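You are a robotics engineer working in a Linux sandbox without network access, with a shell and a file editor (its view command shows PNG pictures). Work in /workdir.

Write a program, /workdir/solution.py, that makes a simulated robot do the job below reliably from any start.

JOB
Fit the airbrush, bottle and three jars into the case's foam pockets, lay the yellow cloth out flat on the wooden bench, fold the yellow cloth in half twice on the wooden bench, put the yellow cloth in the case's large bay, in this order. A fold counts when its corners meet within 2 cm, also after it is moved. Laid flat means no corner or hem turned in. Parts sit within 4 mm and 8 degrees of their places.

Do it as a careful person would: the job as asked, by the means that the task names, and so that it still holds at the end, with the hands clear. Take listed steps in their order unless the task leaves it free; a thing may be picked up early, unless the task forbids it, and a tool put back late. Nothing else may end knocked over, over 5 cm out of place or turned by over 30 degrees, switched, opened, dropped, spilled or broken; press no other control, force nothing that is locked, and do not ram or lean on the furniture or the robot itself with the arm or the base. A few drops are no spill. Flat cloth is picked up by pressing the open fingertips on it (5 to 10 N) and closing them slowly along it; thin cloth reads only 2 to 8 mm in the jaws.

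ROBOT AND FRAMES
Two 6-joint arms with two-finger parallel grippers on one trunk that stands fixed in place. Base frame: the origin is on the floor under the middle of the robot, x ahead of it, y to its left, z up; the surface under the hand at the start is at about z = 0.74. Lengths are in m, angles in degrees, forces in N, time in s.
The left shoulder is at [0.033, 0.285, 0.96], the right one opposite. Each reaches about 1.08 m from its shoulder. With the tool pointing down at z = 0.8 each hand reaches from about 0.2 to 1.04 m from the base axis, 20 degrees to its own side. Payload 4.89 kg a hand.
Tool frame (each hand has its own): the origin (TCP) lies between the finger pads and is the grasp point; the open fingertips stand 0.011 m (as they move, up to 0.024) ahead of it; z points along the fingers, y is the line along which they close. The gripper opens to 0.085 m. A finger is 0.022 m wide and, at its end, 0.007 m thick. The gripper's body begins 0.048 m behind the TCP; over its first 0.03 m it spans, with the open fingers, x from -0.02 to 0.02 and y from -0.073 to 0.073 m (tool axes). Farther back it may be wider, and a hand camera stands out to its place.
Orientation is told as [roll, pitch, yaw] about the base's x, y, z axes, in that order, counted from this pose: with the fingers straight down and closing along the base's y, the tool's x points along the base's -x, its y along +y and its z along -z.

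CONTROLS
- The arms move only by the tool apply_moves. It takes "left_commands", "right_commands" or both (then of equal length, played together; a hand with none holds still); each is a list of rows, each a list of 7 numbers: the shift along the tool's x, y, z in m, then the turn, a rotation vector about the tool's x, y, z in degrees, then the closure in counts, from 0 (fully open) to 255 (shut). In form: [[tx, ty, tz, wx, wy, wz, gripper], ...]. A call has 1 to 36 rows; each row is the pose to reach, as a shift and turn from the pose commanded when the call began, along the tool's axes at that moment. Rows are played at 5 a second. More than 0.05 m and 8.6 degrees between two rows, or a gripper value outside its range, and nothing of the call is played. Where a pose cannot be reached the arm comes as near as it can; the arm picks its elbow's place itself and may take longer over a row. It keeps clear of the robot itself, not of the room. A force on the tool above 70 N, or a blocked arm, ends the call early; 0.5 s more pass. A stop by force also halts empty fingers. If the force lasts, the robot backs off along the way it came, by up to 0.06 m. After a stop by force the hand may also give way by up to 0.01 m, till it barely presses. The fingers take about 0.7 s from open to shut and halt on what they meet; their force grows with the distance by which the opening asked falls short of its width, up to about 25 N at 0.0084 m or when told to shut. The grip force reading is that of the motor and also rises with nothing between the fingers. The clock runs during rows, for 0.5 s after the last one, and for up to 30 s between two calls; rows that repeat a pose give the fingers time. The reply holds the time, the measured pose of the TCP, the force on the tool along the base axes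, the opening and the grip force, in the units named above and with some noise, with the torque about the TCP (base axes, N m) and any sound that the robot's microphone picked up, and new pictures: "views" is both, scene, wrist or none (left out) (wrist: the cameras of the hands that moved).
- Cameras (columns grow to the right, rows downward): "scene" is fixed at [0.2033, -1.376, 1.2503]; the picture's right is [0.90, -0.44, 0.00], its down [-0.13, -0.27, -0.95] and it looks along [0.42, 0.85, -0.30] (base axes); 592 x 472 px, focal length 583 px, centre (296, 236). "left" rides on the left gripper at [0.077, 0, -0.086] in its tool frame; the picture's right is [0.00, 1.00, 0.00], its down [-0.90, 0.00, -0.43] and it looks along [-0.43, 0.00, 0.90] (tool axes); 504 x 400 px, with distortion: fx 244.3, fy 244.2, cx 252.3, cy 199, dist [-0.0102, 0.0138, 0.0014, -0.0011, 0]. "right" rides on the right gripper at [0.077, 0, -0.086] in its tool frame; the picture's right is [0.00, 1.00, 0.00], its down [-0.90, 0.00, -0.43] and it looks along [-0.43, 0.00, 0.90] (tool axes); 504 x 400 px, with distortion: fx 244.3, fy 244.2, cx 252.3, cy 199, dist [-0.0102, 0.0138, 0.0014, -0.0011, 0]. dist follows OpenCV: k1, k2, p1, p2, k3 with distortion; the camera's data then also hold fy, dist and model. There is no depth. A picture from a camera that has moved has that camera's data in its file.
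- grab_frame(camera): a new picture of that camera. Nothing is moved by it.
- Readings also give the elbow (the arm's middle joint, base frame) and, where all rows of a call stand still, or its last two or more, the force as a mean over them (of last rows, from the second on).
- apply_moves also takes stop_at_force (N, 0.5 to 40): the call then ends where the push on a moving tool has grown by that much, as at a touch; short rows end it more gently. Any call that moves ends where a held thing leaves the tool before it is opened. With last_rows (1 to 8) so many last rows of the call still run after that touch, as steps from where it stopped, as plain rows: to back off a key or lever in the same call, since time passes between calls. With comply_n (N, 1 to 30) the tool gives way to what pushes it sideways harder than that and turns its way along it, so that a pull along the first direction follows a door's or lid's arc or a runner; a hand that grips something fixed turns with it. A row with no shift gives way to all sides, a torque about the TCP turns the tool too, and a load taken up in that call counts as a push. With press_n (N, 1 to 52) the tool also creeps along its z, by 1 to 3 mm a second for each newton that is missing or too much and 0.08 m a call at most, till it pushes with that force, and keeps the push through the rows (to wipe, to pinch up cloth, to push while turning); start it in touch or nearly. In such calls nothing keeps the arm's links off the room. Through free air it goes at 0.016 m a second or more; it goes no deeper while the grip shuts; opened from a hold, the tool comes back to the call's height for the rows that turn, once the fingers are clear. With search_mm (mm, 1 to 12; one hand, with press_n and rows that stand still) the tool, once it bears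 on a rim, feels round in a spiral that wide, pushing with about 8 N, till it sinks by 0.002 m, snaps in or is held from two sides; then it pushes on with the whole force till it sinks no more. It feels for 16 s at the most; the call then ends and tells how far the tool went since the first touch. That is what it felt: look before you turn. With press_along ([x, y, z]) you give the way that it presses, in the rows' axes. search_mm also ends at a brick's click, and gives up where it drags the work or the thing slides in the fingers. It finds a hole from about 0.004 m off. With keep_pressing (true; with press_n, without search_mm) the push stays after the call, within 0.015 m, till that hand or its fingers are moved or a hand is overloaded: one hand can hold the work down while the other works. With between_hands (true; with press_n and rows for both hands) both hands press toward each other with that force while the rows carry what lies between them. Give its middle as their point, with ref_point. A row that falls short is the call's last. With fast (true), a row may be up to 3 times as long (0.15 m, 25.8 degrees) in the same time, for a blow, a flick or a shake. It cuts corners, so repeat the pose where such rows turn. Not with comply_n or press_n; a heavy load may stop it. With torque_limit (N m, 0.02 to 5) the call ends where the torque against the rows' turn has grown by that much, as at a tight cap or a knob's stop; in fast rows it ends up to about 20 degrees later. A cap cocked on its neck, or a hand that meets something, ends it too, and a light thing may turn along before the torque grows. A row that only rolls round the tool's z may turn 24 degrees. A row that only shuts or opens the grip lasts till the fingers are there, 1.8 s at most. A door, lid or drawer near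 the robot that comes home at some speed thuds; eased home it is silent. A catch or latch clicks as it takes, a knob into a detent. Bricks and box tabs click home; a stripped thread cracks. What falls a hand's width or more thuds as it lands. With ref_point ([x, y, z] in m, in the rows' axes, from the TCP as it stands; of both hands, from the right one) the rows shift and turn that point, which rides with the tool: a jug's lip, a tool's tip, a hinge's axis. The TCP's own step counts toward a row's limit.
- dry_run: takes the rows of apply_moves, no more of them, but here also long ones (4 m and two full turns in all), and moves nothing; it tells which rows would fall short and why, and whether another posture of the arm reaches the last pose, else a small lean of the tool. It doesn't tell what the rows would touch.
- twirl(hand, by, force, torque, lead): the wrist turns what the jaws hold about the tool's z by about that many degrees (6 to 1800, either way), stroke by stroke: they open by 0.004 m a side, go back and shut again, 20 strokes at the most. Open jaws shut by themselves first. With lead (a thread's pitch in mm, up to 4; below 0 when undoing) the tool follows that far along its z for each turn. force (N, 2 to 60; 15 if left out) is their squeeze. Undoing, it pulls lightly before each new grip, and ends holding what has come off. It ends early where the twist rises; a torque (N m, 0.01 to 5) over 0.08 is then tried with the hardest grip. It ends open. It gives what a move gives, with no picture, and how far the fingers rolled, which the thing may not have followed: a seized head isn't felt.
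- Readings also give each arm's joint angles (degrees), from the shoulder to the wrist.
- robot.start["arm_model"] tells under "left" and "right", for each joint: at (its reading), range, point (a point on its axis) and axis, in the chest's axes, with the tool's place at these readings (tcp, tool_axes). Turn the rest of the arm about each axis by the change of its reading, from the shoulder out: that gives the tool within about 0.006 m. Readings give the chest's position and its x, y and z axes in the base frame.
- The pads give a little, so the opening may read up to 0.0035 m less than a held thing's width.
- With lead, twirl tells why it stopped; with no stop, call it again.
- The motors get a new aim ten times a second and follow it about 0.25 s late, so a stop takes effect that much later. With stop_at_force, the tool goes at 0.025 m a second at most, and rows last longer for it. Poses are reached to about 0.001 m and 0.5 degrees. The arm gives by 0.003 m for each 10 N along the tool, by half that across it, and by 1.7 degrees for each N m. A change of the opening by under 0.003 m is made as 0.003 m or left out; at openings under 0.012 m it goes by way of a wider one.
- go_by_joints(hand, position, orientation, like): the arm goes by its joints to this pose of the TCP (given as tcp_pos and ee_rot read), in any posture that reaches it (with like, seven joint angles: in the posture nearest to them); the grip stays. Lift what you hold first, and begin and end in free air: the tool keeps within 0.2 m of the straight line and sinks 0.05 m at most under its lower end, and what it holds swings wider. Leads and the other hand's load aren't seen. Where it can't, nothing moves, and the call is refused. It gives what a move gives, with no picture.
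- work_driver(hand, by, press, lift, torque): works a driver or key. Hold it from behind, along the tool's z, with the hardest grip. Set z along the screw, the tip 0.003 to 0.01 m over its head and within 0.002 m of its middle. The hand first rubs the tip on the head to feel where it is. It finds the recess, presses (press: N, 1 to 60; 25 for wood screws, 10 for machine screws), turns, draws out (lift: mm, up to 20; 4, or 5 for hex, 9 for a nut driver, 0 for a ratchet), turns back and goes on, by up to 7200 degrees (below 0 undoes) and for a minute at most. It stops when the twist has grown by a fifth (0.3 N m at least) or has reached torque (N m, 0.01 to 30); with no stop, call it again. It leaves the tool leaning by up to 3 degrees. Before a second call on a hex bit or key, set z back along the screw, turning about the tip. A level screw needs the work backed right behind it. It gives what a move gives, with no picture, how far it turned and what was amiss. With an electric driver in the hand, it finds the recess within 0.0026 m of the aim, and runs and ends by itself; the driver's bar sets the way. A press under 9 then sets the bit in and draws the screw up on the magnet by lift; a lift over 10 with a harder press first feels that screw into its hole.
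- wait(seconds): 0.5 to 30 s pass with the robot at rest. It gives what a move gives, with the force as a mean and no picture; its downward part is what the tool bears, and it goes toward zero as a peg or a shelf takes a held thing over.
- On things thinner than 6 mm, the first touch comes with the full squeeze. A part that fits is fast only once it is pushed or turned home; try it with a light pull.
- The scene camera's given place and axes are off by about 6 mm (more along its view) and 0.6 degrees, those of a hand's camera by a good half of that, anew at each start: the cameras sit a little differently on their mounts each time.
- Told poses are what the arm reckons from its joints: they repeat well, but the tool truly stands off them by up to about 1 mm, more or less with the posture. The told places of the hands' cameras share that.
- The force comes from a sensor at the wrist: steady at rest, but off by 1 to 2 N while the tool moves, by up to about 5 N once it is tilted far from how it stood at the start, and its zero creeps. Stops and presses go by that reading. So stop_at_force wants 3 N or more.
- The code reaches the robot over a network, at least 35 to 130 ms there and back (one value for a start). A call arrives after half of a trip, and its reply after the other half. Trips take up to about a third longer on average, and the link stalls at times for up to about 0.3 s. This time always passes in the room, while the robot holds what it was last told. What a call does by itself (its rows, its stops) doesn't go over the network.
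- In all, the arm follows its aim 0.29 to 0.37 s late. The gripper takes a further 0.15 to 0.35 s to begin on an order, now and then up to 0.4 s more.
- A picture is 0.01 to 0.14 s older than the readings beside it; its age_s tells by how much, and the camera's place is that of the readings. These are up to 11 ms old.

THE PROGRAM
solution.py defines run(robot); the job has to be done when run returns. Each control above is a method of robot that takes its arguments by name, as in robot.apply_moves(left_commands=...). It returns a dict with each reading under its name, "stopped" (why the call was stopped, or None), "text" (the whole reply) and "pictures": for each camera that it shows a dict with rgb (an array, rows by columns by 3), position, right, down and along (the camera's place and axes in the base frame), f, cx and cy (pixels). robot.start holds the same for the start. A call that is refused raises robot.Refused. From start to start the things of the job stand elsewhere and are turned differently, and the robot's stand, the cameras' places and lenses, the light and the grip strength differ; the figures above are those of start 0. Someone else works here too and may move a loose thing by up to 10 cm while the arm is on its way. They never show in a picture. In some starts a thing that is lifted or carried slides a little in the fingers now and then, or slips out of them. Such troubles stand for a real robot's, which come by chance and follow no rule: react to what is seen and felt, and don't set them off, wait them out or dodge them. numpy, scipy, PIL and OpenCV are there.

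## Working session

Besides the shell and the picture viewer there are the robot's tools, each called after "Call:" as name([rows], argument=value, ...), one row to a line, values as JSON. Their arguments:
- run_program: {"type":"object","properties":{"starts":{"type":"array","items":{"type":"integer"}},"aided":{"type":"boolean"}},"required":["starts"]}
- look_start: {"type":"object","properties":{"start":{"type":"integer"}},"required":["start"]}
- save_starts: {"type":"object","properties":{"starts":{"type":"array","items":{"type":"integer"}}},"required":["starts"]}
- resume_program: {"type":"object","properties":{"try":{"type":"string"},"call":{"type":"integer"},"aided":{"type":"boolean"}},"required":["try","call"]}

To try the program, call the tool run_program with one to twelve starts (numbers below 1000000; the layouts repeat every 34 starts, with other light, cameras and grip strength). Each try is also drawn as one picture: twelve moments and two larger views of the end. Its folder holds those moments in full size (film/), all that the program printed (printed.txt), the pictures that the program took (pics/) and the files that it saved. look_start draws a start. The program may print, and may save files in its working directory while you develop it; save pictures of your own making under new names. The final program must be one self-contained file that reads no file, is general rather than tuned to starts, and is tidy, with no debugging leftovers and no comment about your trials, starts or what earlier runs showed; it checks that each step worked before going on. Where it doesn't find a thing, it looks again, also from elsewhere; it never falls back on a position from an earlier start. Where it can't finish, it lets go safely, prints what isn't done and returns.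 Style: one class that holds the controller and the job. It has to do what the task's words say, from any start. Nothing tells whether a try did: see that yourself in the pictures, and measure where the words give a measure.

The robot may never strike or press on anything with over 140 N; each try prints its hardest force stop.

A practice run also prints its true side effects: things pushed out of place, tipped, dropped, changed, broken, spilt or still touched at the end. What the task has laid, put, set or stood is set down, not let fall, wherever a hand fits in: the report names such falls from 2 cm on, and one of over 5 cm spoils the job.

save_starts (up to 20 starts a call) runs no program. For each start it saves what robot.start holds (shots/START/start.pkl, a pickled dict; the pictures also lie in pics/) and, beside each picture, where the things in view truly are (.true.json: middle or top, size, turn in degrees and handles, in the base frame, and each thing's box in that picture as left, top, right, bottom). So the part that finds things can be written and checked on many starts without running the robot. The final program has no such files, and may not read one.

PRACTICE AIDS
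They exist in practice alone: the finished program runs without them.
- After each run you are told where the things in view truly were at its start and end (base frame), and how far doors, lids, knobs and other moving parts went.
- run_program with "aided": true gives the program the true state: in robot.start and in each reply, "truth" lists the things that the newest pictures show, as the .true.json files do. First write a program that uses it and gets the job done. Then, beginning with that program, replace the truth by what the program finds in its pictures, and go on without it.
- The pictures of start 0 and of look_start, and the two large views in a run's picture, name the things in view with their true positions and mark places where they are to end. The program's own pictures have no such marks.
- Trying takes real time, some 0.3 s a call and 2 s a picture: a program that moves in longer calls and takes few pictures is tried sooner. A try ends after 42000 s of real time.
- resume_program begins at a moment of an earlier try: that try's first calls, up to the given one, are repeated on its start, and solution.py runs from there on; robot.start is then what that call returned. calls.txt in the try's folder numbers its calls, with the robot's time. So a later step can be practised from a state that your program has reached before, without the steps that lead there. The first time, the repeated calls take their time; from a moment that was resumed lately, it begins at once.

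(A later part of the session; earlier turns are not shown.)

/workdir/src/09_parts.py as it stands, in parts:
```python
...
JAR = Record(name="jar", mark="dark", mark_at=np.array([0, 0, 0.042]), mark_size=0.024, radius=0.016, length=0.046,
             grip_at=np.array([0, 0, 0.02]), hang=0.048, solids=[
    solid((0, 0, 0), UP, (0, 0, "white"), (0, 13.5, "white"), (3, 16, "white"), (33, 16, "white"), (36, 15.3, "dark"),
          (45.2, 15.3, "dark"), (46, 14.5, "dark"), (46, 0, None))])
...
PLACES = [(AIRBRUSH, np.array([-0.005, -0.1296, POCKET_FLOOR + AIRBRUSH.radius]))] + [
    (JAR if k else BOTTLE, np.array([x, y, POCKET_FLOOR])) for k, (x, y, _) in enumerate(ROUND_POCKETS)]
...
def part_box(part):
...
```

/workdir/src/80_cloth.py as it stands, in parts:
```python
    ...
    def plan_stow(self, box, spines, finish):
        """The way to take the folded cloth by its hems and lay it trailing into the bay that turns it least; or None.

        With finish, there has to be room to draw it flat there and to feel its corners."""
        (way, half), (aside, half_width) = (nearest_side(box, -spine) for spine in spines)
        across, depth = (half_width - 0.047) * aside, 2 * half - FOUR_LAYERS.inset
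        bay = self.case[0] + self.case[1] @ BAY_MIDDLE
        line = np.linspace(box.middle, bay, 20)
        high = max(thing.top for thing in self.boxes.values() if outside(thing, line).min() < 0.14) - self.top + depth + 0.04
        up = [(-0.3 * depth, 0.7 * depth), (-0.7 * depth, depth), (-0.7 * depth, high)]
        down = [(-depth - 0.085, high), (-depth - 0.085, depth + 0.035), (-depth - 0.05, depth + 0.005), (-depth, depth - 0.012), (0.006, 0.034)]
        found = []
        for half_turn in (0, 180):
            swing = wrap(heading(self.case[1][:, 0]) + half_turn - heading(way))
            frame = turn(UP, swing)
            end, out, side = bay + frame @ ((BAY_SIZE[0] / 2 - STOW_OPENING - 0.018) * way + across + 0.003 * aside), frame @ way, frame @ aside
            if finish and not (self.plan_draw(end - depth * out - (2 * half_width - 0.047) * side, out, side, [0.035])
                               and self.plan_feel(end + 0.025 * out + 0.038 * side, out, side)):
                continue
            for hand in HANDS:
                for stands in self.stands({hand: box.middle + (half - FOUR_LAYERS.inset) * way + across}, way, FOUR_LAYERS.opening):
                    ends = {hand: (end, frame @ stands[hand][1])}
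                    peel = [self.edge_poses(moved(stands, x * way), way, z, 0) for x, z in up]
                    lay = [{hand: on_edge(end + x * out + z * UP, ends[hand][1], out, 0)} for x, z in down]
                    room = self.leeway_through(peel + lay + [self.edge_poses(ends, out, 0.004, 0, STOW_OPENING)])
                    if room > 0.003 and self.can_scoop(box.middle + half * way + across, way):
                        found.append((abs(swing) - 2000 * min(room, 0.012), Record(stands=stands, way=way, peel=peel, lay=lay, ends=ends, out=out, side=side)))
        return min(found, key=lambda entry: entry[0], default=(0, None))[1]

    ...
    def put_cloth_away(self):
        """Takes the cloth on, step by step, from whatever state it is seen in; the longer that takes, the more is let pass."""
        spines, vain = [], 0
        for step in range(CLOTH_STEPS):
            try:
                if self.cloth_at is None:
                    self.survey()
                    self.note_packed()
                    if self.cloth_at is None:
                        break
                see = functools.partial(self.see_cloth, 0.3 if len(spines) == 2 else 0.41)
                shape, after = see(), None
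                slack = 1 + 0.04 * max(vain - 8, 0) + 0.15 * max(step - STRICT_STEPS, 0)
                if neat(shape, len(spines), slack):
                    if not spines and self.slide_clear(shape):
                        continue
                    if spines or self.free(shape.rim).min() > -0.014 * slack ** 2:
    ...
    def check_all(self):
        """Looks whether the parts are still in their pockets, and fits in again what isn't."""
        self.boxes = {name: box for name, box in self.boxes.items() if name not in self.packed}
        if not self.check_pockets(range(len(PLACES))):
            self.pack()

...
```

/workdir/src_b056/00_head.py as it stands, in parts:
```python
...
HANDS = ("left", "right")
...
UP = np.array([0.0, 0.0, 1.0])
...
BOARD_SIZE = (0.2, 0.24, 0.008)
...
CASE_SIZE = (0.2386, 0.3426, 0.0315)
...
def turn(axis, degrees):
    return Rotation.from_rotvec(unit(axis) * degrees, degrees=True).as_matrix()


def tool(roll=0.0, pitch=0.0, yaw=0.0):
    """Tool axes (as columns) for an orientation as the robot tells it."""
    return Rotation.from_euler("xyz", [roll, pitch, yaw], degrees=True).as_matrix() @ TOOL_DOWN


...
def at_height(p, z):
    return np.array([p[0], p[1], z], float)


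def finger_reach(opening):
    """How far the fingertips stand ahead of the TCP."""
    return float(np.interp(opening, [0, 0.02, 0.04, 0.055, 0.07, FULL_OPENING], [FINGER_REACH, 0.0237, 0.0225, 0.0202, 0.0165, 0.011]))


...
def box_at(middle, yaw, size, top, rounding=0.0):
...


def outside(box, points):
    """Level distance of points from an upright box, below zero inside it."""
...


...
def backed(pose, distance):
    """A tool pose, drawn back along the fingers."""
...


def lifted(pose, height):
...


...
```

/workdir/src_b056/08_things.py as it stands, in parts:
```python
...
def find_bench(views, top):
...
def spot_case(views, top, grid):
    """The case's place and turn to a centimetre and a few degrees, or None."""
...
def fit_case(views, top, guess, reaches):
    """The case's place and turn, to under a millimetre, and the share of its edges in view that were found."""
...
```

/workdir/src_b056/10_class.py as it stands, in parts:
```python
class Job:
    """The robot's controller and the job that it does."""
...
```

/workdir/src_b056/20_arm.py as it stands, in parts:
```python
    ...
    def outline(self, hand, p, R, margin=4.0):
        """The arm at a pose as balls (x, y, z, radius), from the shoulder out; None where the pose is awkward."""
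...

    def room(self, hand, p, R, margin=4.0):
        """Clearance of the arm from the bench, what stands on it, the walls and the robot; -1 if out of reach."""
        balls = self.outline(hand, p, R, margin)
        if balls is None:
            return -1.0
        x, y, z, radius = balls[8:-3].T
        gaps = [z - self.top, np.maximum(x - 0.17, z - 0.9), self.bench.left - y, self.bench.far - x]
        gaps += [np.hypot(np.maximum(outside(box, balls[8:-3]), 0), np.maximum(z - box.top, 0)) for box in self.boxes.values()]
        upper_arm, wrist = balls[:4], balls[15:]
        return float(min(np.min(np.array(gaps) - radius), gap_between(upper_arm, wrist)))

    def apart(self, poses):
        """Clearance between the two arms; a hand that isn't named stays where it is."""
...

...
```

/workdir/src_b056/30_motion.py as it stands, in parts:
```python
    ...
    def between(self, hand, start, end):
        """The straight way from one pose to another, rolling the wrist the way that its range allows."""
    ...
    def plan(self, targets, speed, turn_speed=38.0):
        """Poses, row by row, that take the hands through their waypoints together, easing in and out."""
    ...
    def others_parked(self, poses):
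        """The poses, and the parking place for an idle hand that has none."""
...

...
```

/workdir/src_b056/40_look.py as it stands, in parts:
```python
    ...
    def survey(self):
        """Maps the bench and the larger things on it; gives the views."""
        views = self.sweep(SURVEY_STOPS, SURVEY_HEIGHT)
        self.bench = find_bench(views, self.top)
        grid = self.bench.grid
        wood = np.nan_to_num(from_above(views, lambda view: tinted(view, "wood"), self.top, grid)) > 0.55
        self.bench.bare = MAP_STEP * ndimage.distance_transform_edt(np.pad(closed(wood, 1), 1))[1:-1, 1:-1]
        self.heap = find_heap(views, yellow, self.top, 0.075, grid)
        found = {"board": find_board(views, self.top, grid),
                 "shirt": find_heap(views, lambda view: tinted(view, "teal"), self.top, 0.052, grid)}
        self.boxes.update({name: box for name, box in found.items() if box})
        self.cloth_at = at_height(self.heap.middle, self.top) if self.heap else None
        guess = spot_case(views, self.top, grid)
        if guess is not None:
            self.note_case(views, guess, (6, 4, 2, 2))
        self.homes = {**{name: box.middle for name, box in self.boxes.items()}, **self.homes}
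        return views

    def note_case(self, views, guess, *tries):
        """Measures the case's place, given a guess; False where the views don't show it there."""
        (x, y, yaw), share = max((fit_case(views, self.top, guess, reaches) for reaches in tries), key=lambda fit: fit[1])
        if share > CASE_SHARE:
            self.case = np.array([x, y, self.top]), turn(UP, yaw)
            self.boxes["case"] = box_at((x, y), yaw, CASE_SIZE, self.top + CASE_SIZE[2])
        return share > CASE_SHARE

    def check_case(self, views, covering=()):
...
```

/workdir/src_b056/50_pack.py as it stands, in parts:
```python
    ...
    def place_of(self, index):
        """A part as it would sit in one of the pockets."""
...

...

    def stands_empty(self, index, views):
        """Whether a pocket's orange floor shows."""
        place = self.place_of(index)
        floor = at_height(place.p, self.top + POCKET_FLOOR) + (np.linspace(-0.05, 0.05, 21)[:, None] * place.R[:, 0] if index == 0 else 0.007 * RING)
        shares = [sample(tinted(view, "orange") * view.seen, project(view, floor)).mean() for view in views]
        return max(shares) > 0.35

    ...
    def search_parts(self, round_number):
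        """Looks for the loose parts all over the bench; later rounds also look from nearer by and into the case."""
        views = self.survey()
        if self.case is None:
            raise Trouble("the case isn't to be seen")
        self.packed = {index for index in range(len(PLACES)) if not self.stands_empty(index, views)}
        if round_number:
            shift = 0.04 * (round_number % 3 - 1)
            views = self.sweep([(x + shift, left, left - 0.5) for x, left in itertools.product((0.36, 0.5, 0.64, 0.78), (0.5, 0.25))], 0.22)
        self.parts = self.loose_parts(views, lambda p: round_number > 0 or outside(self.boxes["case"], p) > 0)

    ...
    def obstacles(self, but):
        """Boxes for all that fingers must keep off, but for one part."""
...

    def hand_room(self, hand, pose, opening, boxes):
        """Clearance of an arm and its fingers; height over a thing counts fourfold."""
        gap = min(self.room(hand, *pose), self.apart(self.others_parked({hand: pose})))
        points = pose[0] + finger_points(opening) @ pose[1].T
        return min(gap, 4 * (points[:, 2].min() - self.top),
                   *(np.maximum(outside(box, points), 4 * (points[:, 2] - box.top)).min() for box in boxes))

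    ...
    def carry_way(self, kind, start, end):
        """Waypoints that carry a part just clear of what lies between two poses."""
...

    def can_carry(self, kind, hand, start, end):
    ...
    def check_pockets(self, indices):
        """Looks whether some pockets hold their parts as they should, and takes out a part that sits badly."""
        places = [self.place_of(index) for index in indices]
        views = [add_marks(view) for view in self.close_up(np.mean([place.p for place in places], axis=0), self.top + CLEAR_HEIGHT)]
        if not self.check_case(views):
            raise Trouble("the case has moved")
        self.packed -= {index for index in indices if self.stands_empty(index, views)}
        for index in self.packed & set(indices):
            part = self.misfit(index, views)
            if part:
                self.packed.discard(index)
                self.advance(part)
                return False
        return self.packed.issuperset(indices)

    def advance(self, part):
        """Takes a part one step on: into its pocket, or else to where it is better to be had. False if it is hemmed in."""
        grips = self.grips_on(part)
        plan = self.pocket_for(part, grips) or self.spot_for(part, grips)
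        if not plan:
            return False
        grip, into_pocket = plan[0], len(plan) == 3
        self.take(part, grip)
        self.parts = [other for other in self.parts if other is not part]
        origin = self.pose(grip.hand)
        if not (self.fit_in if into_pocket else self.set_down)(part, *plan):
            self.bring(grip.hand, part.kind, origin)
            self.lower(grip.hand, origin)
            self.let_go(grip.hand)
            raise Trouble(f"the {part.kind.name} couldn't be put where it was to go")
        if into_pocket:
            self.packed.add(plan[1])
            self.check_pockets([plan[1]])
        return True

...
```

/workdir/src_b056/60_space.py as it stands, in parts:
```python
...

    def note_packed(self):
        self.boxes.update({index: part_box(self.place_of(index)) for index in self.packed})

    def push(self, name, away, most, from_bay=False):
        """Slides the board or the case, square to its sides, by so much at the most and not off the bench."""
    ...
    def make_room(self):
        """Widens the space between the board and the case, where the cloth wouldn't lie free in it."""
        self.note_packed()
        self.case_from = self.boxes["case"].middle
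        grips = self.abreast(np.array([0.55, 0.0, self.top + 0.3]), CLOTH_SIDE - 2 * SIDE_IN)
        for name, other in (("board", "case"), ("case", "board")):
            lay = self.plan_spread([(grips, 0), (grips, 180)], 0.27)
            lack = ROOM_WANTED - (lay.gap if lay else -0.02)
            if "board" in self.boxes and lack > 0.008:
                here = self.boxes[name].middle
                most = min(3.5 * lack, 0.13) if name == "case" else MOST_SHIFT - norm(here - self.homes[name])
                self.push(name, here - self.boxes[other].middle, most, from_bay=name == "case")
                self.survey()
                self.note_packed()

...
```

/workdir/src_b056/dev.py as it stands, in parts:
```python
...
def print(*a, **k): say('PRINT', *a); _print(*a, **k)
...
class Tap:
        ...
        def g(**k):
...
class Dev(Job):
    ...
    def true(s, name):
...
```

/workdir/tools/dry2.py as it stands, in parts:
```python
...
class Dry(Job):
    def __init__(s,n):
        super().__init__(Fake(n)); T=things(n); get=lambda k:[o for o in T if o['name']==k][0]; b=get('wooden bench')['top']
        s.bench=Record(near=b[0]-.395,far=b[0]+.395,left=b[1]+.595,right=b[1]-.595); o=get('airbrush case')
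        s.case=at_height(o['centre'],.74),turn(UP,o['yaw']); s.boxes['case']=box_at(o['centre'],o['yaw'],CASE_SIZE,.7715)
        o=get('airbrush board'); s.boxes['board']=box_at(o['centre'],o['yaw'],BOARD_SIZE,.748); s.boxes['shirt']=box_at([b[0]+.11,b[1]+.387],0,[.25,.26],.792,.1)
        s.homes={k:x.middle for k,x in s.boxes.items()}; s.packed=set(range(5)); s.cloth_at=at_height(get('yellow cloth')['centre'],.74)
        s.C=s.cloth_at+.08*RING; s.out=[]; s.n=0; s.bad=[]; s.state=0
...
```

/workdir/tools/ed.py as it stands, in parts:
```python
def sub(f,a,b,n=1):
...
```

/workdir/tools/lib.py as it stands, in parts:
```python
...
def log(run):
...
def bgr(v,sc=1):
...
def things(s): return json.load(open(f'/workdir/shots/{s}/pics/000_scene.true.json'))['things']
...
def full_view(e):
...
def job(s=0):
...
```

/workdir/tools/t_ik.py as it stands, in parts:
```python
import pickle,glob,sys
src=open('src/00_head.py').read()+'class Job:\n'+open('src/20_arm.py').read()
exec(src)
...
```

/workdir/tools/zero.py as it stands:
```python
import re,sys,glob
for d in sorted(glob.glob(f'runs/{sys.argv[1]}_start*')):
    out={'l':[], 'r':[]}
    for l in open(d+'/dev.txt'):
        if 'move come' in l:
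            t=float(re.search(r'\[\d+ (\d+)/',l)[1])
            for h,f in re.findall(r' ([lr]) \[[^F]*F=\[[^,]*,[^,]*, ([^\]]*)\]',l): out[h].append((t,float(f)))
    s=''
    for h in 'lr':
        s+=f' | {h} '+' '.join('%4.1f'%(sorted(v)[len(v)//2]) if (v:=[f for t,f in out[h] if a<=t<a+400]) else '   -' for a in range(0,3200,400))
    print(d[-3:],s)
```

```bash
cd /workdir && grep -n "^TAKE\|^LOWER\|^SITS\|^PRINT\|^SEARCH\|^INSPECT" runs/056_start123/dev.txt | cut -c1-200 | head -60; timeout 100 python3 tools/zero.py 056
```

```text
23:SEARCH 0 ['jar 0.89 at [0.474 0.577 0.771] tilt 0 err [1.1 1.4 0. ] true tilt 0', 'jar 0.89 at [0.443 0.448 0.771] tilt 0 err [1.2 1.5 0. ] true tilt 0', 'airbrush 0.85 at [0.38  0.513 0.755] tilt 
29:INSPECT [0.38  0.513 0.755] ['airbrush 0.91 at [0.38  0.512 0.755] tilt 0 err [0.8 1.5 0. ] true tilt 2', 'jar 0.90 at [0.443 0.448 0.771] tilt 0 err [0.6 1.  0. ] true tilt 0', 'jar 0.82 at [0.279
30:TAKE airbrush 0.91 at [0.38  0.512 0.755] tilt 0 err [0.8 1.5 0. ] true tilt 2 left slant 0 gap 0.011
44:LOWER -1.3 [-0.3  0.6  0.4]
53:SITS 0 None
58:INSPECT [0.54  0.485 0.79 ] ['bottle 0.87 at [0.539 0.484 0.79 ] tilt 0 err [ 0.3 -0.2  0. ] true tilt 0']
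59:TAKE bottle 0.87 at [0.539 0.484 0.79 ] tilt 0 err [ 0.3 -0.2  0. ] true tilt 0 left slant 0 gap 0.061
72:LOWER -0.9 [0.1 0.4 0.8]
81:SITS 1 None
87:INSPECT [0.443 0.448 0.771] ['jar 0.81 at [0.442 0.447 0.771] tilt 0 err [0.4 0.4 0. ] true tilt 0']
88:TAKE jar 0.81 at [0.442 0.447 0.771] tilt 0 err [0.4 0.4 0. ] true tilt 0 left slant 0 gap 0.075
102:LOWER -1.6 [0.1 0.1 0.9]
111:SITS 2 None
117:INSPECT [0.474 0.577 0.771] ['jar 0.82 at [0.473 0.576 0.771] tilt 0 err [ 0.1 -0.   0. ] true tilt 0']
118:TAKE jar 0.82 at [0.473 0.576 0.771] tilt 0 err [ 0.1 -0.   0. ] true tilt 0 left slant 0 gap 0.065
132:LOWER -0.7 [-0.2  0.   0.8]
141:SITS 3 None
147:INSPECT [0.279 0.552 0.756] ['jar 0.87 at [0.279 0.552 0.756] tilt 90 err [ 1.3 -0.1  0. ] true tilt 90']
148:TAKE jar 0.87 at [0.279 0.552 0.756] tilt 90 err [ 1.3 -0.1  0. ] true tilt 90 left slant 110 gap 0.025
161:LOWER 0.4 [-0.7 -0.6  0.3]
170:INSPECT [0.697 0.03  0.756] ['jar 0.80 at [0.698 0.03  0.756] tilt 90 err [1.8 0.3 0. ] true tilt 90']
171:TAKE jar 0.80 at [0.698 0.03  0.756] tilt 90 err [1.8 0.3 0. ] true tilt 90 right slant 45 gap 0.015
184:LOWER -1.7 [0.1 0.8 0. ]
193:INSPECT [0.68  0.01  0.763] ['jar 0.74 at [0.68  0.01  0.763] tilt 0 err [1.4 0.2 0. ] true tilt 0']
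194:TAKE jar 0.74 at [0.68  0.01  0.763] tilt 0 err [1.4 0.2 0. ] true tilt 0 right slant 0 gap 0.065
208:LOWER 8.5 [-0.3 -0.2 -0.3]
218:SITS 4 None
224:SITS 0 None
225:SITS 1 None
226:SITS 2 None
227:SITS 3 None
228:SITS 4 None
229:PRINT packed 409 657
788:PRINT trying again: the cloth's corners weren't found
943:PRINT ERR SystemError('real time is up')
102  | l  0.5  0.0  0.2 -0.1    -    -    -    - | r  0.6  0.6  0.5  0.5    -    -    -    -
104  | l  0.5  0.4  0.3  0.2  0.6    -    -    - | r  0.5  1.1  1.0  0.8  0.9    -    -    -
106  | l  0.3  0.3  0.1 -0.1    -    -    -    - | r  0.9  1.9    -  2.8    -    -    -    -
107  | l  0.0  0.5  0.8    -    -    -    -    - | r    -  0.0 -0.1    -    -    -    -    -
109  | l  0.5  0.4  0.7  0.8  0.5    -    -    - | r  0.4  0.5  0.6  1.4    -    -    -    -
110  | l  0.4  0.3  0.4  0.2  0.6    -    -    - | r  0.5  1.2  1.3  1.4  1.1    -    -    -
113  | l  0.3  0.4  0.4  0.4  0.0    -    -    - | r  0.7  0.4  0.4    -    -    -    -    -
115  | l  0.0 -0.1 -0.2    -    -    -    -    - | r  0.2 -0.1  0.0    -    -    -    -    -
117  | l  0.3  0.7  0.6  1.0  0.9  0.6    -    - | r -0.6 -0.8 -0.7 -0.7 -0.4 -0.9    -    -
119  | l  0.0  0.4  0.0 -0.1 -0.5 -0.7    -    - | r    -  0.9  0.0  0.2  0.5  0.4    -    -
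122  | l  0.6  0.2  0.1 -0.2    -    -    -    - | r  0.9  0.6  0.5  0.1    -    -    -    -
123  | l  0.0  0.4  0.5  0.8    -    -    -    - | r  0.5  0.2 -0.1    -    -    -    -    -
```

```bash
cd /workdir && sed -n 170,192p runs/056_start123/dev.txt | cut -c1-230; cat > /tmp/e2.py <<'E'
exec(open('/workdir/tools/ed.py').read())
sub('20_arm.py','''    def room(self, hand, p, R, margin=4.0):
        """Clearance of the arm from the bench, what stands on it, the walls and the robot; -1 if out of reach."""''','''    def room(self, hand, p, R, margin=4.0, others=()):
        """Clearance of the arm from the bench, what stands on it, other boxes, the walls and the robot; -1 if out of reach."""''')
sub('20_arm.py','np.maximum(z - box.top, 0)) for box in self.boxes.values()]','np.maximum(z - box.top, 0)) for box in [*self.boxes.values(), *others]]')
sub('50_pack.py','gap = min(self.room(hand, *pose), self.apart(self.others_parked({hand: pose})))\n        points','gap = min(self.room(hand, *pose, others=boxes), self.apart(self.others_parked({hand: pose})))\n        points')
E
python3 /tmp/e2.py; cat > /tmp/t4.py <<'E'
exec(open('/workdir/tools/lib.py').read())
def mk(n):
    s=job(n); T=things(n); get=lambda k:[o for o in T if o['name']==k][0]; b=get('wooden bench')['top']
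    s.bench=Record(near=b[0]-.395,far=b[0]+.395,left=b[1]+.595,right=b[1]-.595); o=get('airbrush case')
    s.case=at_height(o['centre'],.74),turn(UP,o['yaw']); s.boxes['case']=box_at(o['centre'],o['yaw'],CASE_SIZE,.7715)
    o=get('airbrush board'); s.boxes['board']=box_at(o['centre'],o['yaw'],BOARD_SIZE,.748); s.boxes['shirt']=box_at([b[0]+.11,b[1]+.387],0,[.25,.26],.792,.1)
    return s,T
_room=Job.room
for n in map(int,sys.argv[1:]):
    out=[]
    for old in (1,0):
        Job.room=(lambda s,h,p,R,margin=4.,others=():_room(s,h,p,R,margin)) if old else _room
        j,T=mk(n); r=''
        for index in range(5):
            j.packed=set(range(5))-{index}; kind=PLACES[index][0]; j.parts=[]; pl=j.place_of(index); best=-1; cnt=0
            for hand,yaw,spin in itertools.product(HANDS,(0,) if index==0 else (0,180,20,-20,160,-160),(0,180) if index==0 else (0,)):
                w=2*kind.radius; g=backed((pl.p+pl.R@kind.grip_at,pl.R@turn(UP,yaw)@tool(yaw=spin)),finger_reach(w)-(.0048 if index==0 else 0))
                part=Record(kind=kind,p=pl.p+.3*UP,R=pl.R)
                gap=j.hand_room(hand,g,w+.012,j.obstacles(part)[0]); cnt+=gap>.004 and j.room(hand,*lifted(g,.12),margin=6.)>.01
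            r+=f' {cnt:2d}'
        out.append(r)
    print(n,' | '.join(out))
E
timeout 500 python3 /tmp/t4.py $(seq 0 23)
```

```text
INSPECT [0.697 0.03  0.756] ['jar 0.80 at [0.698 0.03  0.756] tilt 90 err [1.8 0.3 0. ] true tilt 90']
TAKE jar 0.80 at [0.698 0.03  0.756] tilt 90 err [1.8 0.3 0. ] true tilt 90 right slant 45 gap 0.015
   [178 302/469] l [0.657, 0.0304, 0.8894] [-0.2, -0.1, -0.2] w=0.0851 F=[0.1, 0.7, -0.4] move rise lee 0.157 
   [179 306/473] l [0.4187, 0.4185, 1.0201] [0.1, -0.1, -44.7] w=0.0851 F=[-0.2, 0.1, -0.2] | r [0.6383, 0.032, 0.8896] [-0.1, 45.0, 179.7] w=0.0563 F=[3.5, 0.3, -0.4] move hurry lee 0.130 
   [180 308/475] r [0.6407, 0.0304, 0.8168] [-0.2, 45.0, 179.6] w=0.0563 F=[3.6, 0.7, -0.7] move come lee 0.059 
  look 41 right take take call 182
   [183 313/481] r [0.6906, 0.0305, 0.7666] [-0.1, 45.0, 179.6] w=0.0563 F=[3.2, 0.6, -0.4] move go lee 0.023 
   [184 316/484] r [0.6906, 0.0305, 0.7666] [-0.2, 45.0, 179.6] w=0.0317 F=[3.4, 0.2, -0.1] jaws take lee 0.024 
   [185 316/486] r [0.6906, 0.0305, 0.7666] [-0.2, 45.0, 179.6] w=0.0317 F=[3.3, 0.4, -0.2] jaws take lee 0.024 
TOOK 0.0317
   [186 321/493] r [0.6804, -0.0008, 0.8111] [0.1, -44.7, 90.1] w=0.0314 F=[0.6, 0.9, -1.1] move bring lee 0.036 
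  look 42 right bring set_down call 188
   [189 324/498] r [0.6795, -0.001, 0.7926] [-0.3, -45.3, 89.9] w=0.0314 F=[0.4, 1.1, -0.7] move lower lee 0.031 
   [190 328/503] r [0.6802, -0.001, 0.7689] [0.4, -45.1, 90.0] w=0.0314 F=[0.1, 0.8, 0.0] move lower lee 0.003 stopped in row 16 (right hand): the force on the tool changed by as mu
LOWER -1.7 [0.1 0.8 0. ]
   [191 330/505] r [0.6802, -0.001, 0.7689] [0.3, -45.0, 90.0] w=0.0451 F=[0.2, 0.6, -0.6] jaws let_go lee 0.007 
   [193 333/508] r [0.6804, -0.0459, 0.8146] [0.3, -45.1, 90.0] w=0.0451 F=[0.4, 0.8, -1.4] move let_go lee 0.012 
   [194 335/510] r [0.6802, -0.0461, 0.8904] [0.3, -45.0, 90.0] w=0.0451 F=[0.3, 0.5, -1.2] move rise lee 0.054 
   [195 337/513] l [0.7316, -0.0202, 0.8894] [0.1, 0.2, -30.0] w=0.0851 F=[-0.4, 0.6, -0.1] | r [0.3983, -0.5595, 1.0207] [-0.2, -0.1, 19.9] w=0.0451 F=[-0.2, -0.1, -0.1] move hurry lee 0.114 
   [196 339/514] l [0.7325, -0.0193, 0.8706] [-0.3, -0.2, -30.0] w=0.0851 F=[0.1, 0.2, 0.2] move come lee 0.162 
  look 43 left close_up inspect call 198
   [199 342/518] l [0.6455, 0.0293, 0.8698] [0.0, 0.1, -30.0] w=0.0851 F=[-0.1, 0.1, -0.3] move close_up lee 0.133 
  look 44 left close_up inspect call 201
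0   4 10 10  5  5 |   4 10 10  5  5
1   1  5 11 11 11 |   1  5 11 11 11
2   4 11 10 11 11 |   4 11 10 11 11
3   1  5 10 11 11 |   1  5 10 11 11
4   1  5  5 11 11 |   1  5  5 11 11
5   3 11 11 11 11 |   3 11 11 11 11
6   4 11 11  4  4 |   4 11 11  4  4
7   4 10 10 10  5 |   4 10 10 10  5
8   3 11 11 11 11 |   3 11 11 11 11
9   3 11 10 10 11 |   3 11 10 10 11
10   4 10 10 10  5 |   4 10 10 10  5
11   3 11 11 11 11 |   3 11 11 11 11
12   2  6  6  5  5 |   2  6  6  5  5
13   4 12 12 12 12 |   4 12 12 12 12
14   3 11 11 11 11 |   3 11 11 11 11
15   4 12 12 12 12 |   4 12 12 12 12
16   4 11 11 11 11 |   4 11 11 11 11
17   3 11 11 11 11 |   3 11 11 11 11
18   4 11 10 11 11 |   4 11 10 11 11
19   4 10 11  5  5 |   4 10 11  5  5
20   3 11 11 11  5 |   3 11 11 11  5
21   3 11 11 10 11 |   3 11 11 10 11
22   4 11 11 10 10 |   4 11 11 10 10
23   4 10 11 11  5 |   4 10 11 11  5
```

```bash
cd /workdir && cat > /tmp/e3.py <<'E'
exec(open('/workdir/tools/ed.py').read())
sub('60_space.py','''    def note_packed(self):
        self.boxes.update({index: part_box(self.place_of(index)) for index in self.packed})

''','')
sub('50_pack.py','''    def stands_empty(self''','''    def note_packed(self, indices):
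        """Notes which pockets are filled, and what stands up from them."""
        self.packed = set(indices)
        self.boxes = {name: box for name, box in self.boxes.items() if isinstance(name, str)}
        self.boxes.update({index: part_box(self.place_of(index)) for index in self.packed})

    def stands_empty(self''')
sub('50_pack.py','self.packed = {index for index in range(len(PLACES)) if not self.stands_empty(index, views)}','self.note_packed(index for index in range(len(PLACES)) if not self.stands_empty(index, views))')
sub('50_pack.py','self.packed -= {index for index in indices if self.stands_empty(index, views)}','self.note_packed(self.packed - {index for index in indices if self.stands_empty(index, views)})')
sub('50_pack.py','self.packed.discard(index)','self.note_packed(self.packed - {index})')
sub('50_pack.py','self.packed.add(plan[1])','self.note_packed(self.packed | {plan[1]})')
sub('40_look.py','''self.top + CASE_SIZE[2])
        return share''','''self.top + CASE_SIZE[2])
            self.note_packed(self.packed)
        return share''')
sub('60_space.py','''self.case[1]
                    self.note_packed()''','''self.case[1]
                    self.note_packed(self.packed)''')
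sub('60_space.py','''        self.note_packed()
        self.case_from''','''        self.case_from''')
sub('60_space.py','''                self.survey()
                self.note_packed()''','''                self.survey()''')
sub('80_cloth.py','''                    self.survey()
                    self.note_packed()''','''                    self.survey()''')
sub('80_cloth.py','''        self.boxes = {name: box for name, box in self.boxes.items() if name not in self.packed}
''','')
sub('40_look.py','self.homes = {**{name: box.middle for name, box in self.boxes.items()}, **self.homes}','self.homes = {**{name: box.middle for name, box in self.boxes.items()}, **self.homes}')
sub('/workdir/tools/dry2.py','s.packed=set(range(5));','s.note_packed(range(5));')
E
python3 /tmp/e3.py; grep -n "note_packed" src/*.py exp/r6.py exp/common.py tools/*.py | cut -c1-150; cat > /tmp/t5.py <<'E'
exec(open('/tmp/t4.py').read().split('_room=')[0])
j,T=mk(123%34); j.note_packed(range(4))
print(j.room('right',np.array([0.6802,-0.001,0.7689]),tool(0.4,-45.1,90)), j.room('right',np.array([0.6804, -0.0459, 0.8146]),tool(0.4,-45.1,90)))
j.note_packed([]); print(j.room('right',np.array([0.6802,-0.001,0.7689]),tool(0.4,-45.1,90)))
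E
timeout 100 python3 /tmp/t5.py; grep -n "^STOW\|^CASE\|^PRINT\|^PUSH\|^DRAG" runs/056_start109/dev.txt | tail -32 | cut -c1-150; grep -h "stopped in\|stopped" runs/056_start*/dev.txt | grep -v "changed by as" | cut -c1-330 | head
```

```text
src/40_look.py:59:            self.note_packed(self.packed)
src/50_pack.py:12:    def note_packed(self, indices):
src/50_pack.py:78:        self.note_packed(index for index in range(len(PLACES)) if not self.stands_empty(index, views))
src/50_pack.py:276:        self.note_packed(self.packed - {index for index in indices if self.stands_empty(index, views)})
src/50_pack.py:280:                self.note_packed(self.packed - {index})
src/50_pack.py:301:            self.note_packed(self.packed | {plan[1]})
src/60_space.py:41:                    self.note_packed(self.packed)
exp/r6.py:14:    j.packed = set(range(5)); j.note_packed(); j.cloth_at = at_height(T['yellow cloth']['centre'], .74); j.why = 'fold'; j.T = list(T.val
tools/dry2.py:18:        s.homes={k:x.middle for k,x in s.boxes.items()}; s.note_packed(range(5)); s.cloth_at=at_height(get('yellow cloth')['centre'],
0.007288978045247779 0.023053163117668387
0.007288978045247779
126:CASE True [ 0.6837 -0.1932  0.74  ] 174.815308645543 [-1.3  1.8] -0.2
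145:CASE True [ 0.6849 -0.1949  0.74  ] 174.60274976103068 [-0.1  0.1] -0.4
156:CASE True [ 0.6853 -0.1949  0.74  ] 174.68267593470915 [0.3 0.1] -0.3
174:PRINT trying again: the jaws missed the jar
185:CASE True [ 0.6856 -0.1947  0.74  ] 174.7475356915612 [0.6 0.3] -0.3
206:CASE True [ 0.6853 -0.1947  0.74  ] 174.6744006156915 [0.3 0.3] -0.3
217:CASE True [ 0.6856 -0.1951  0.74  ] 174.64646625687462 [ 0.6 -0.1] -0.4
235:PRINT trying again: the jar was lost on the way
246:CASE False
289:CASE True [ 0.6841 -0.193   0.74  ] 174.66682877587525 [-0.9  2. ] -0.3
301:CASE True [ 0.6834 -0.1912  0.74  ] 174.8278922144327 [-1.6  0.8] -0.2
307:CASE True [ 0.6837 -0.191   0.74  ] 174.77939576888954 [-1.3  1. ] -0.2
313:PRINT packed 574 871
320:PUSH board [ 0.  37.8  0. ]
330:CASE False
337:PUSH case [ -4.7 -51.6   0. ]
347:CASE False
397:DRAG open_out ['left', 'right'] end [0.5115 0.175 ] out -180 swing 0 lean 0 gap 0.043
420:DRAG spread ['left', 'right'] end [0.7615 0.1375] out 0 swing 52 lean 0 gap 0.035
495:DRAG spread ['left', 'right'] end [0.5615 0.0875] out -180 swing -4 lean 22 gap -0.017
556:DRAG spread ['left', 'right'] end [0.5615 0.0875] out -180 swing 3 lean 22 gap -0.017
607:DRAG spread ['left', 'right'] end [0.5615 0.0875] out -180 swing 88 lean 22 gap -0.017
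686:DRAG spread ['left', 'right'] end [0.5615 0.0875] out -180 swing 97 lean 22 gap -0.017
797:DRAG fold_once ['left', 'right'] end [0.649 0.   ] out -90 swing 3 lean 0 gap 0.010
905:CASE False
906:PRINT trying again: the case isn't where it was
916:CASE True [ 0.6944 -0.2477  0.74  ] 171.3344333800239 [0.4 0.3] 0.3
935:PRINT trying again: the cloth has slipped out of the jaws
1019:DRAG open_out ['left', 'right'] end [0.5115 0.15  ] out -180 swing 0 lean 0 gap 0.042
1042:DRAG spread ['left', 'right'] end [0.7615 0.15  ] out 0 swing 36 lean 0 gap 0.043
1121:DRAG open_out ['left', 'right'] end [0.5115 0.15  ] out -180 swing 0 lean 0 gap 0.042
1182:PRINT ERR SystemError('real time is up')
   [161 304/477] r [0.6658, -0.2448, 0.7953] [0.1, -0.1, 157.9] w=0.032 F=[0.3, -0.2, 2.3] T=[0.01, -0.05, 0.0] fit_in advance lee 0.066 stopped in row 3 (right hand): it sank and bears again, or is held fro
   [335 628/1700] l [0.5034, 0.2594, 0.7972] [0.3, -0.3, -90.2] w=0.0607 F=[-0.6, -0.5, -0.2] | r [0.4617, -0.0328, 0.7958] [-0.6, 0.1, 90.0] w=0.062 F=[0.1, -0.6, 0.0] move rise lee 0.061 stopped in row 3 (right hand): the held thing left the tool; the comma
   [640 1254/4987] l [0.5926, 0.1991, 1.1202] [-0.1, -0.1, -89.9] w=0.0043 F=[-0.2, -0.3, -0.1] | r [0.5927, -0.02, 1.1204] [0.0, 0.0, 89.7] w=0.0188 F=[-0.5, -0.5, -0.3] move level_hands lee 0.078 stopped in row 12 (right hand): the held thing left the tool; the comm
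   [209 370/571] l [0.4247, -0.1954, 0.7951] [-0.1, -0.2, -175.0] w=0.032 F=[-0.1, 0.1, 1.1] T=[0.03, -0.04, 0.01] fit_in advance lee 0.066 stopped in row 3 (left hand): it sank and bears again, or is held from
   [464 843/1847] l [0.3458, 0.2518, 0.8124] [0.3, -0.1, -89.8] w=0.0616 F=[-0.2, -0.4, 0.3] | r [0.308, -0.0504, 0.8121] [-0.2, -0.6, 89.7] w=0.0616 F=[-0.4, 0.7, 0.9] move rise lee 0.043 stopped in row 3 (left hand): the held thing left the tool; the comman
   [526 974/2306] l [0.9072, 0.1701, 0.8157] [-0.1, 0.5, -109.7] w=0.0612 F=[-0.2, -0.2, 0.2] | r [0.8064, -0.1097, 0.8168] [-0.2, 0.1, 70.1] w=0.0616 F=[-0.3, 0.7, 0.7] move rise lee 0.061 stopped in row 4 (right hand): the held thing left the tool; the comma
   [606 1146/2843] l [0.3128, 0.2867, 0.7643] [-0.2, 0.3, 3.4] w=0.0 F=[0.7, -0.5, 0.5] T=[0.1, 0.06, 0.0] | r [0.3308, -0.0347, 0.7654] [0.0, 0.1, 3.0] w=0.0 F=[-0.9, 0.4, 4.6] T=[-0.06, -0.01, -0.01] rub draw_flat lee 0.026 stopped in row 11 (left hand): the force on the tool passed its limit 
   [975 1896/7612] l [0.3451, 0.2422, 0.8051] [0.2, -0.3, -90.2] w=0.0616 F=[0.1, -0.5, -0.3] | r [0.3084, -0.0408, 0.8032] [0.3, -0.6, 89.7] w=0.062 F=[-0.2, -0.1, 0.2] move rise lee 0.051 stopped in row 3 (left hand): the held thing left the tool; the comman
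   [258 449/634] l [0.4809, 0.0321, 0.8783] [-17.2, -28.4, 17.6] w=0.0 F=[0.2, -1.0, -0.5] move bring lee 0.041 stopped in row 8 (left hand): the held thing left the tool; the comman
   [315 546/756] r [0.4852, 0.026, 0.9001] [-0.2, -0.1, 35.3] w=0.0 F=[0.2, 0.7, 1.6] move bring lee 0.090 stopped in row 8 (right hand): the held thing left the tool; the comma heard: thud
```

```bash
cd /workdir && grep -H -B3 "passed its limit" runs/056_start*/dev.txt runs/045_start*/dev.txt | sed 's/runs.//;s/.dev.txt//;s/T=[^]]*]//g' | cut -c1-300 | grep -v "^--" | awk 'NR%4==3||NR%4==0' | head -20; grep -h "passed its limit" runs/056_start*/printed.txt runs/056_start*/calls.txt | head -5 | cut -c1-400;  cat > /tmp/t5.py <<'E'
exec(open('/tmp/t4.py').read().split('_room=')[0])
L=log('056_start123')
for i in (40,41,42,43,44): print(i,[(o['centre'],o['tilt']) for o in true(L[i],'cleaner bottle')],[(o['centre'],o['yaw']) for o in true(L[i],'airbrush case')])
j,T=mk(123%34); j.note_packed(range(4)); print(j.boxes[1])
a=np.array([0.6906, 0.0305, 0.7666]),tool(-.2,45,179.6); b=np.array([0.6802,-0.001,0.7689]),tool(0.4,-45.1,90)
print(j.can_carry(JAR,'right',a,b)); j.note_packed([]); print(j.can_carry(JAR,'right',a,b))
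E
timeout 100 python3 /tmp/t5.py
```

```text
056_start104-   [605 1144/2825] l [0.3149, 0.2479, 0.7653] [0.0, 0.3, 3.5] w=0.0 F=[2.1, -0.6, 6.5]  | r [0.3283, 0.0043, 0.765] [-0.1, 0.0, 3.0] w=0.0 F=[-2.2, -1.5, 14.0]  press touch_down lee 0.033 
056_start104:   [606 1146/2843] l [0.3128, 0.2867, 0.7643] [-0.2, 0.3, 3.4] w=0.0 F=[0.7, -0.5, 0.5]  | r [0.3308, -0.0347, 0.7654] [0.0, 0.1, 3.0] w=0.0 F=[-0.9, 0.4, 4.6]  rub draw_flat lee 0.026 stopped in row 11 (left hand): the force on the tool passed its limit 
056_start110-   [440 760/2181] l [0.3794, 0.2197, 0.7658] [0.1, -0.1, 0.1] w=0.0023 F=[0.8, 0.4, 3.5]  | r [0.362, 0.0061, 0.772] [-0.4, -0.5, 89.7] w=0.0016 F=[1.1, 0.9, 2.9]  press smooth_out lee 0.061 
056_start110:   [441 762/2188] l [0.3802, 0.2189, 0.7668] [0.1, -0.1, 0.1] w=0.0023 F=[1.6, 0.7, 1.1]  | r [0.3625, 0.0064, 0.7701] [-0.4, -0.7, 89.8] w=0.0016 F=[-0.4, 1.1, 2.5]  press smooth_out lee 0.058 stopped in row 5 (left hand): the force on the tool passed its limit a
056_start110-   [831 1560/6390] l [0.3073, 0.2729, 0.766] [0.2, -0.1, 0.3] w=0.0 F=[-0.9, 0.9, 7.3]  | r [0.3083, 0.0027, 0.7656] [-0.1, -0.2, 0.3] w=0.0 F=[0.4, 1.6, 4.5]  press touch_down lee 0.025 
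056_start110:   [832 1563/6408] l [0.3065, 0.3039, 0.764] [0.2, 0.1, 0.3] w=0.0 F=[2.8, 1.7, 1.3]  | r [0.3089, -0.0284, 0.7663] [0.1, -0.2, 0.3] w=0.0 F=[-1.9, 0.6, 1.1]  rub draw_flat lee 0.020 stopped in row 11 (left hand): the force on the tool passed its limit 
056_start119-   [1069 2087/7772] l [0.4945, 0.2996, 0.7657] [0.0, 0.0, -89.8] w=0.0023 F=[-2.6, -0.9, 6.5]  | r [0.4957, -0.0001, 0.7663] [0.0, -0.2, -89.9] w=0.0023 F=[0.1, 0.6, 4.6]  press smooth_out lee 0.061 
056_start119:   [1070 2089/7785] l [0.495, 0.2995, 0.7655] [0.0, 0.0, -89.8] w=0.0023 F=[-0.2, -1.7, 7.5]  | r [0.4957, -0.0001, 0.7664] [0.1, -0.2, -89.9] w=0.0023 F=[0.2, 0.8, 3.2]  press smooth_out lee 0.058 stopped in row 6 (left hand): the force on the tool passed its limit a
045_start69-   [447 775/1657] l [0.4532, 0.2827, 0.7692] [0.3, 0.2, 0.4] w=0.0024 F=[0.4, -0.3, -0.3] | r [0.4354, 0.0689, 0.7709] [0.2, -0.2, 89.8] w=0.0019 F=[1.5, -0.1, 3.7] move shift lee 0.059 
045_start69:   [448 777/1664] l [0.4539, 0.2825, 0.7658] [0.3, 0.3, 0.3] w=0.0024 F=[0.2, 0.1, 0.1]  | r [0.4355, 0.0692, 0.7676] [0.2, -0.4, 89.8] w=0.0019 F=[0.0, 0.9, 0.6]  press smooth_out lee 0.059 stopped in row 5 (left hand): the force on the tool passed its limit a
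045_start76-   [418 712/1786] l [0.3771, 0.2576, 0.7692] [-0.3, 0.0, 0.2] w=0.0023 F=[0.6, -0.4, 0.6] | r [0.3666, 0.0433, 0.7713] [-0.7, -0.5, 90.0] w=0.0016 F=[2.2, 0.6, 7.2] move shift lee 0.054 
045_start76:   [419 714/1795] l [0.3776, 0.2577, 0.7668] [-0.4, -0.3, 0.2] w=0.0023 F=[1.3, -1.1, 2.2]  | r [0.3664, 0.0432, 0.7694] [-0.8, -0.6, 90.0] w=0.0016 F=[0.0, 1.3, 0.2]  press smooth_out lee 0.054 stopped in row 5 (left hand): the force on the tool passed its limit a
40 [([0.576, -0.113, 0.794], 0)] [([0.48, -0.062, 0.755], 11.0)]
41 [([0.576, -0.113, 0.794], 0)] [([0.48, -0.062, 0.755], 11.0)]
42 [([0.595, -0.127, 0.784], 70)] [([0.48, -0.062, 0.755], 11.0)]
43 [([0.595, -0.127, 0.784], 70)] [([0.48, -0.062, 0.755], 11.0)]
44 [([0.595, -0.127, 0.784], 70)] [([0.48, -0.062, 0.755], 11.0)]
namespace(middle=array([ 0.57428287, -0.11411977,  0.        ]), yaw=0, half=array([0., 0.]), top=np.float64(0.8375), rounding=0.0195)
True
True
```

```bash
cd /workdir && cat >> /tmp/t5.py <<'E'
j.note_packed(range(4)); w=j.carry_way(JAR,a,b); print([x[0] for x in w]); w=[(at_height(p,.8111),R) for p,R in w]
f=j.between('right',w[0],w[1])[0]; B=j.boxes[1]
for t in np.linspace(0,1,12):
    p,R=f(t); bl=j.outline('right',p,R,2.); g=np.hypot(np.maximum(outside(B,bl),0),np.maximum(bl[:,2]-B.top,0))-bl[:,3]; print(round(t,2),round(j.room('right',p,R,2.),3),g.argmin(),round(g.min(),3),bl[g.argmin()].round(3),R[:,2].round(2))
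E
timeout 100 python3 /tmp/t5.py | tail -13; ls runs/056_start123/film | head -3; cat runs/056_start123/printed.txt | cut -c1-300 | tail -5
```

```text
[array([0.6906, 0.0305, 0.8089]), array([ 0.6802, -0.001 ,  0.8089])]
0.0 0.03 11 0.03 [ 0.527 -0.123  0.918  0.055] [ 0.71 -0.   -0.71]
0.09 0.041 11 0.041 [ 0.53  -0.146  0.927  0.055] [ 0.66  0.08 -0.74]
0.18 0.054 11 0.054 [ 0.534 -0.168  0.936  0.055] [ 0.62  0.15 -0.77]
0.27 0.053 25 0.06 [ 0.642 -0.03   0.839  0.028] [ 0.56  0.23 -0.79]
0.36 0.049 25 0.056 [ 0.639 -0.033  0.836  0.028] [ 0.5   0.3  -0.81]
0.45 0.046 25 0.053 [ 0.636 -0.035  0.834  0.028] [ 0.44  0.37 -0.82]
0.55 0.045 25 0.05 [ 0.634 -0.036  0.834  0.028] [ 0.37  0.44 -0.82]
0.64 0.045 25 0.048 [ 0.632 -0.038  0.836  0.028] [ 0.3   0.51 -0.81]
0.73 0.047 25 0.047 [ 0.631 -0.039  0.839  0.028] [ 0.23  0.56 -0.79]
0.82 0.046 25 0.046 [ 0.631 -0.04   0.843  0.028] [ 0.15  0.62 -0.77]
0.91 0.046 25 0.046 [ 0.633 -0.042  0.848  0.028] [ 0.07  0.67 -0.74]
1.0 0.048 25 0.048 [ 0.636 -0.044  0.854  0.028] [-0.01  0.71 -0.71]
00_0s.png
01_60s.png
02_101s.png
packed 409 657
trying again: the cloth's corners weren't found
ERR SystemError('real time is up')
```

```bash
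cd /workdir && grep -c "^CASE False" runs/056_start*/dev.txt | tr '\n' ' '; sed -n 320,347p runs/056_start109/dev.txt | grep look | tr '\n' ';' | cut -c1-600; sed -n 895,905p runs/056_start109/dev.txt | grep look; sed -n '/^def spot_case/,/^def find_heap/p' src/08_things.py | head -90; grep -n "^def " src/08_things.py
```

```text
runs/056_start102/dev.txt:0 runs/056_start104/dev.txt:0 runs/056_start106/dev.txt:0 runs/056_start107/dev.txt:1 runs/056_start109/dev.txt:4 runs/056_start110/dev.txt:0 runs/056_start113/dev.txt:0 runs/056_start115/dev.txt:0 runs/056_start117/dev.txt:0 runs/056_start119/dev.txt:0 runs/056_start122/dev.txt:0 runs/056_start123/dev.txt:0   look 73 left sweep survey call 331;  look 74 right sweep survey call 333;  look 75 left sweep survey call 336;  look 76 right sweep survey call 338;  look 77 left sweep survey call 341;  look 78 right sweep survey call 343;  look 79 left sweep survey call 352;  look 80 right sweep survey call 354;  look 81 left sweep survey call 357;  look 82 right sweep survey call 359;  look 83 left sweep survey call 362;  look 84 right sweep survey call 364;
  look 139 left see_cloth see_cloth call 789
  look 140 right close_up stow call 792
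  look 141 right close_up stow call 795
def spot_case(views, top, grid):
    """The case's place and turn to a centimetre and a few degrees, or None."""
    dull = lambda view: np.maximum(tinted(view, "case"), tinted(view, "grey")) * (view.light < 0.68)
    maps = [from_above(views, lambda view: np.maximum(dull(view), tinted(view, "orange")) - 0.5 * tinted(view, "wood"), top + 0.024, grid),
            from_above(views, lambda view: tinted(view, "case") - tinted(view, "grey") - tinted(view, "orange"), top + 0.02, grid)]
    halves = lambda x, y: 0.5 * within(x, y, CASE_SIZE) * np.sign(y - BAY_MIDDLE[1] + BAY_SIZE[1] / 2)
    fit, middle, yaw = best_match(maps, [framed(CASE_SIZE), halves], range(0, 360, 4), grid)
    return np.array([middle[0], middle[1], yaw]) if fit > 0.3 else None


def case_boxes(frame):
    """The case's floor, foam and walls."""
    wide, long, high = CASE_SIZE
    split = BAY_MIDDLE[1] - BAY_SIZE[1] / 2
    pieces = [(0, 0, wide, long, BAY_MIDDLE[2]), (0, (split - long / 2) / 2, wide, split + long / 2, FOAM_TOP)]
    pieces += [(0, y, wide, 0.004, high) for y in (0.002 - long / 2, split - 0.002, long / 2 - 0.002)]
    pieces += [(x, 0, 0.004, long, high) for x in (0.002 - wide / 2, wide / 2 - 0.002)]
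    p, R = frame
    return [box_at(p + R @ [x, y, 0], heading(R[:, 0]), size, p[2] + top) for x, y, *size, top in pieces]


def case_outline(eye):
    """The edges, seen from the eye, where the case meets the bench and the foam meets the pockets' floors."""
    corners = np.array([(-1, -1), (1, -1), (1, 1), (-1, 1)]) * CASE_SIZE[:2] / 2
    circles = [[(x, y) + radius * toward(-a)[:2] / 0.994 for a in range(0, 360, 15)] for x, y, radius in ROUND_POCKETS]
    points, ways = [], []
    for loop, step, low, high in [(corners, 0.008, 0, CASE_SIZE[2])] + [(p, 0.004, POCKET_FLOOR, FOAM_TOP) for p in circles + [AIRBRUSH_POCKET]]:
        loop = np.c_[loop, np.zeros(len(loop))]
        p, w = along_lines(np.stack([loop, np.roll(loop, -1, axis=0)], axis=1), step)
        p[:, 2] = np.where(((eye - p) * np.cross(w, UP)).sum(axis=1) > 0, low, high)
        points.append(p)
        ways.append(w)
    return np.vstack(points), np.vstack(ways)


def fit_case(views, top, guess, reaches):
    """The case's place and turn, to under a millimetre, and the share of its edges in view that were found."""
    frame = lambda x: (np.array([x[0], x[1], top]), turn(UP, x[2]))
    p, R = frame(guess)
    outlines = [case_outline(R.T @ (view.origin - p)) for view in views]
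    images = [np.where(view.seen, cv2.GaussianBlur(view.rgb[..., 0] - view.rgb[..., 2].astype(np.float32), (0, 0), 0.6), np.nan) for view in views]

    def model(x):
        p, R = frame(x)
        return [(view, image, p + points @ R.T, ways @ R.T) for view, image, (points, ways) in zip(views, images, outlines)]

    fit = fit_edges(model, guess, [0.01, 0.01, 4], reaches, faint=4)
    in_view = sum((sample(view.seen, project(view, points)) > 0.99).sum() for view, _, points, _ in model(fit.numbers))
    return fit.numbers, fit.hits.sum() / (in_view + 20)


1:def from_above(views, mark, z, grid):
12:def best_match(maps, stencils, yaws, grid):
25:def within(x, y, size, margin=0.0):
29:def framed(size):
34:def find_bench(views, top):
44:def find_board(views, top, grid):
50:def find_heap(views, mark, top, height, grid):
59:def spot_case(views, top, grid):
69:def case_boxes(frame):
80:def case_outline(eye):
94:def fit_case(views, top, guess, reaches):
```

```bash
cd /workdir && rm -f v/a.png; cat > /tmp/t6.py <<'E'
exec(open('/workdir/tools/lib.py').read())
L=log('056_start109'); ims=[]
for a in (73,79,142):
    V=[full_view(L[i]) for i in range(a,a+6)]; b=find_bench(V,.74); g=spot_case(V,.74,b.grid); T=[true(L[i],'airbrush case') for i in range(a,a+6)]; T=[t for t in T if t][0][0]
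    print(a,g,T['centre'],T['yaw'],[round(float(fit_case(V,.74,g,r)[1]),2) for r in ((6,4,2,2),(12,6,3,2))] if g is not None else None, fit_case(V,.74,[*T['centre'][:2],T['yaw']],(3,2,2))[1])
    if a==73: ims=[bgr(V[k],.7) for k in (1,3,5)]
cv2.imwrite('v/a.png',np.hstack(ims))
E
timeout 200 python3 /tmp/t6.py; sed -n 1,33p src/08_things.py
```

```text
73 [  0.685  -0.191 176.   ] [0.685, -0.192, 0.755] 175.0 [0.27, 0.26] 0.27712418300653596
79 [  0.681  -0.239 176.   ] [0.68, -0.242, 0.755] 175.0 [0.32, 0.31] 0.3172866520787746
142 [  0.697  -0.247 172.   ] [0.694, -0.248, 0.755] 171.0 [0.32, 0.32] 0.3262307127112417
def from_above(views, mark, z, grid):
    """The mean, over the views, of what mark gives for each pixel, on a level grid; NaN where none of them sees it."""
    points = grid + z * UP
    total, weights = 0.0, 0.0
    for view in views:
        pixels, line = project(view, points), points - view.origin
        weight = (sample(view.seen, pixels) > 0.99) * (line @ view.axes[:, 2] > 0.02) * (line[..., 2] ** 2 / (line ** 2).sum(axis=-1)) ** 3
        total, weights = total + weight * sample(mark(view), pixels), weights + weight
    return np.where(weights > 0.01, total / np.maximum(weights, 1e-6), np.nan)


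def best_match(maps, stencils, yaws, grid):
    """Where and how turned stencils, functions of level points, fit maps on a grid best; also the fit, up to 1."""
    offsets = np.stack(np.mgrid[-60:61, -60:61], axis=-1) * MAP_STEP
    best = (-np.inf,)
    for yaw in yaws:
        kernels = [stencil(*(offsets @ turn(UP, yaw)[:2, :2]).T).T.astype(np.float32) for stencil in stencils]
        score = sum(cv2.filter2D(np.nan_to_num(m).astype(np.float32), -1, k, borderType=cv2.BORDER_CONSTANT) for m, k in zip(maps, kernels))
        fit = score.max() / sum(np.maximum(k, 0).sum() for k in kernels)
        if fit > best[0]:
            best = (fit, grid[np.unravel_index(score.argmax(), score.shape)], yaw)
    return best


def within(x, y, size, margin=0.0):
    return (np.abs(x) < size[0] / 2 + margin) & (np.abs(y) < size[1] / 2 + margin)


def framed(size):
    """A stencil that is 1 on a rectangle and -1 on a frame round it."""
    return lambda x, y: 2.0 * within(x, y, size) - within(x, y, size, 0.02)
```

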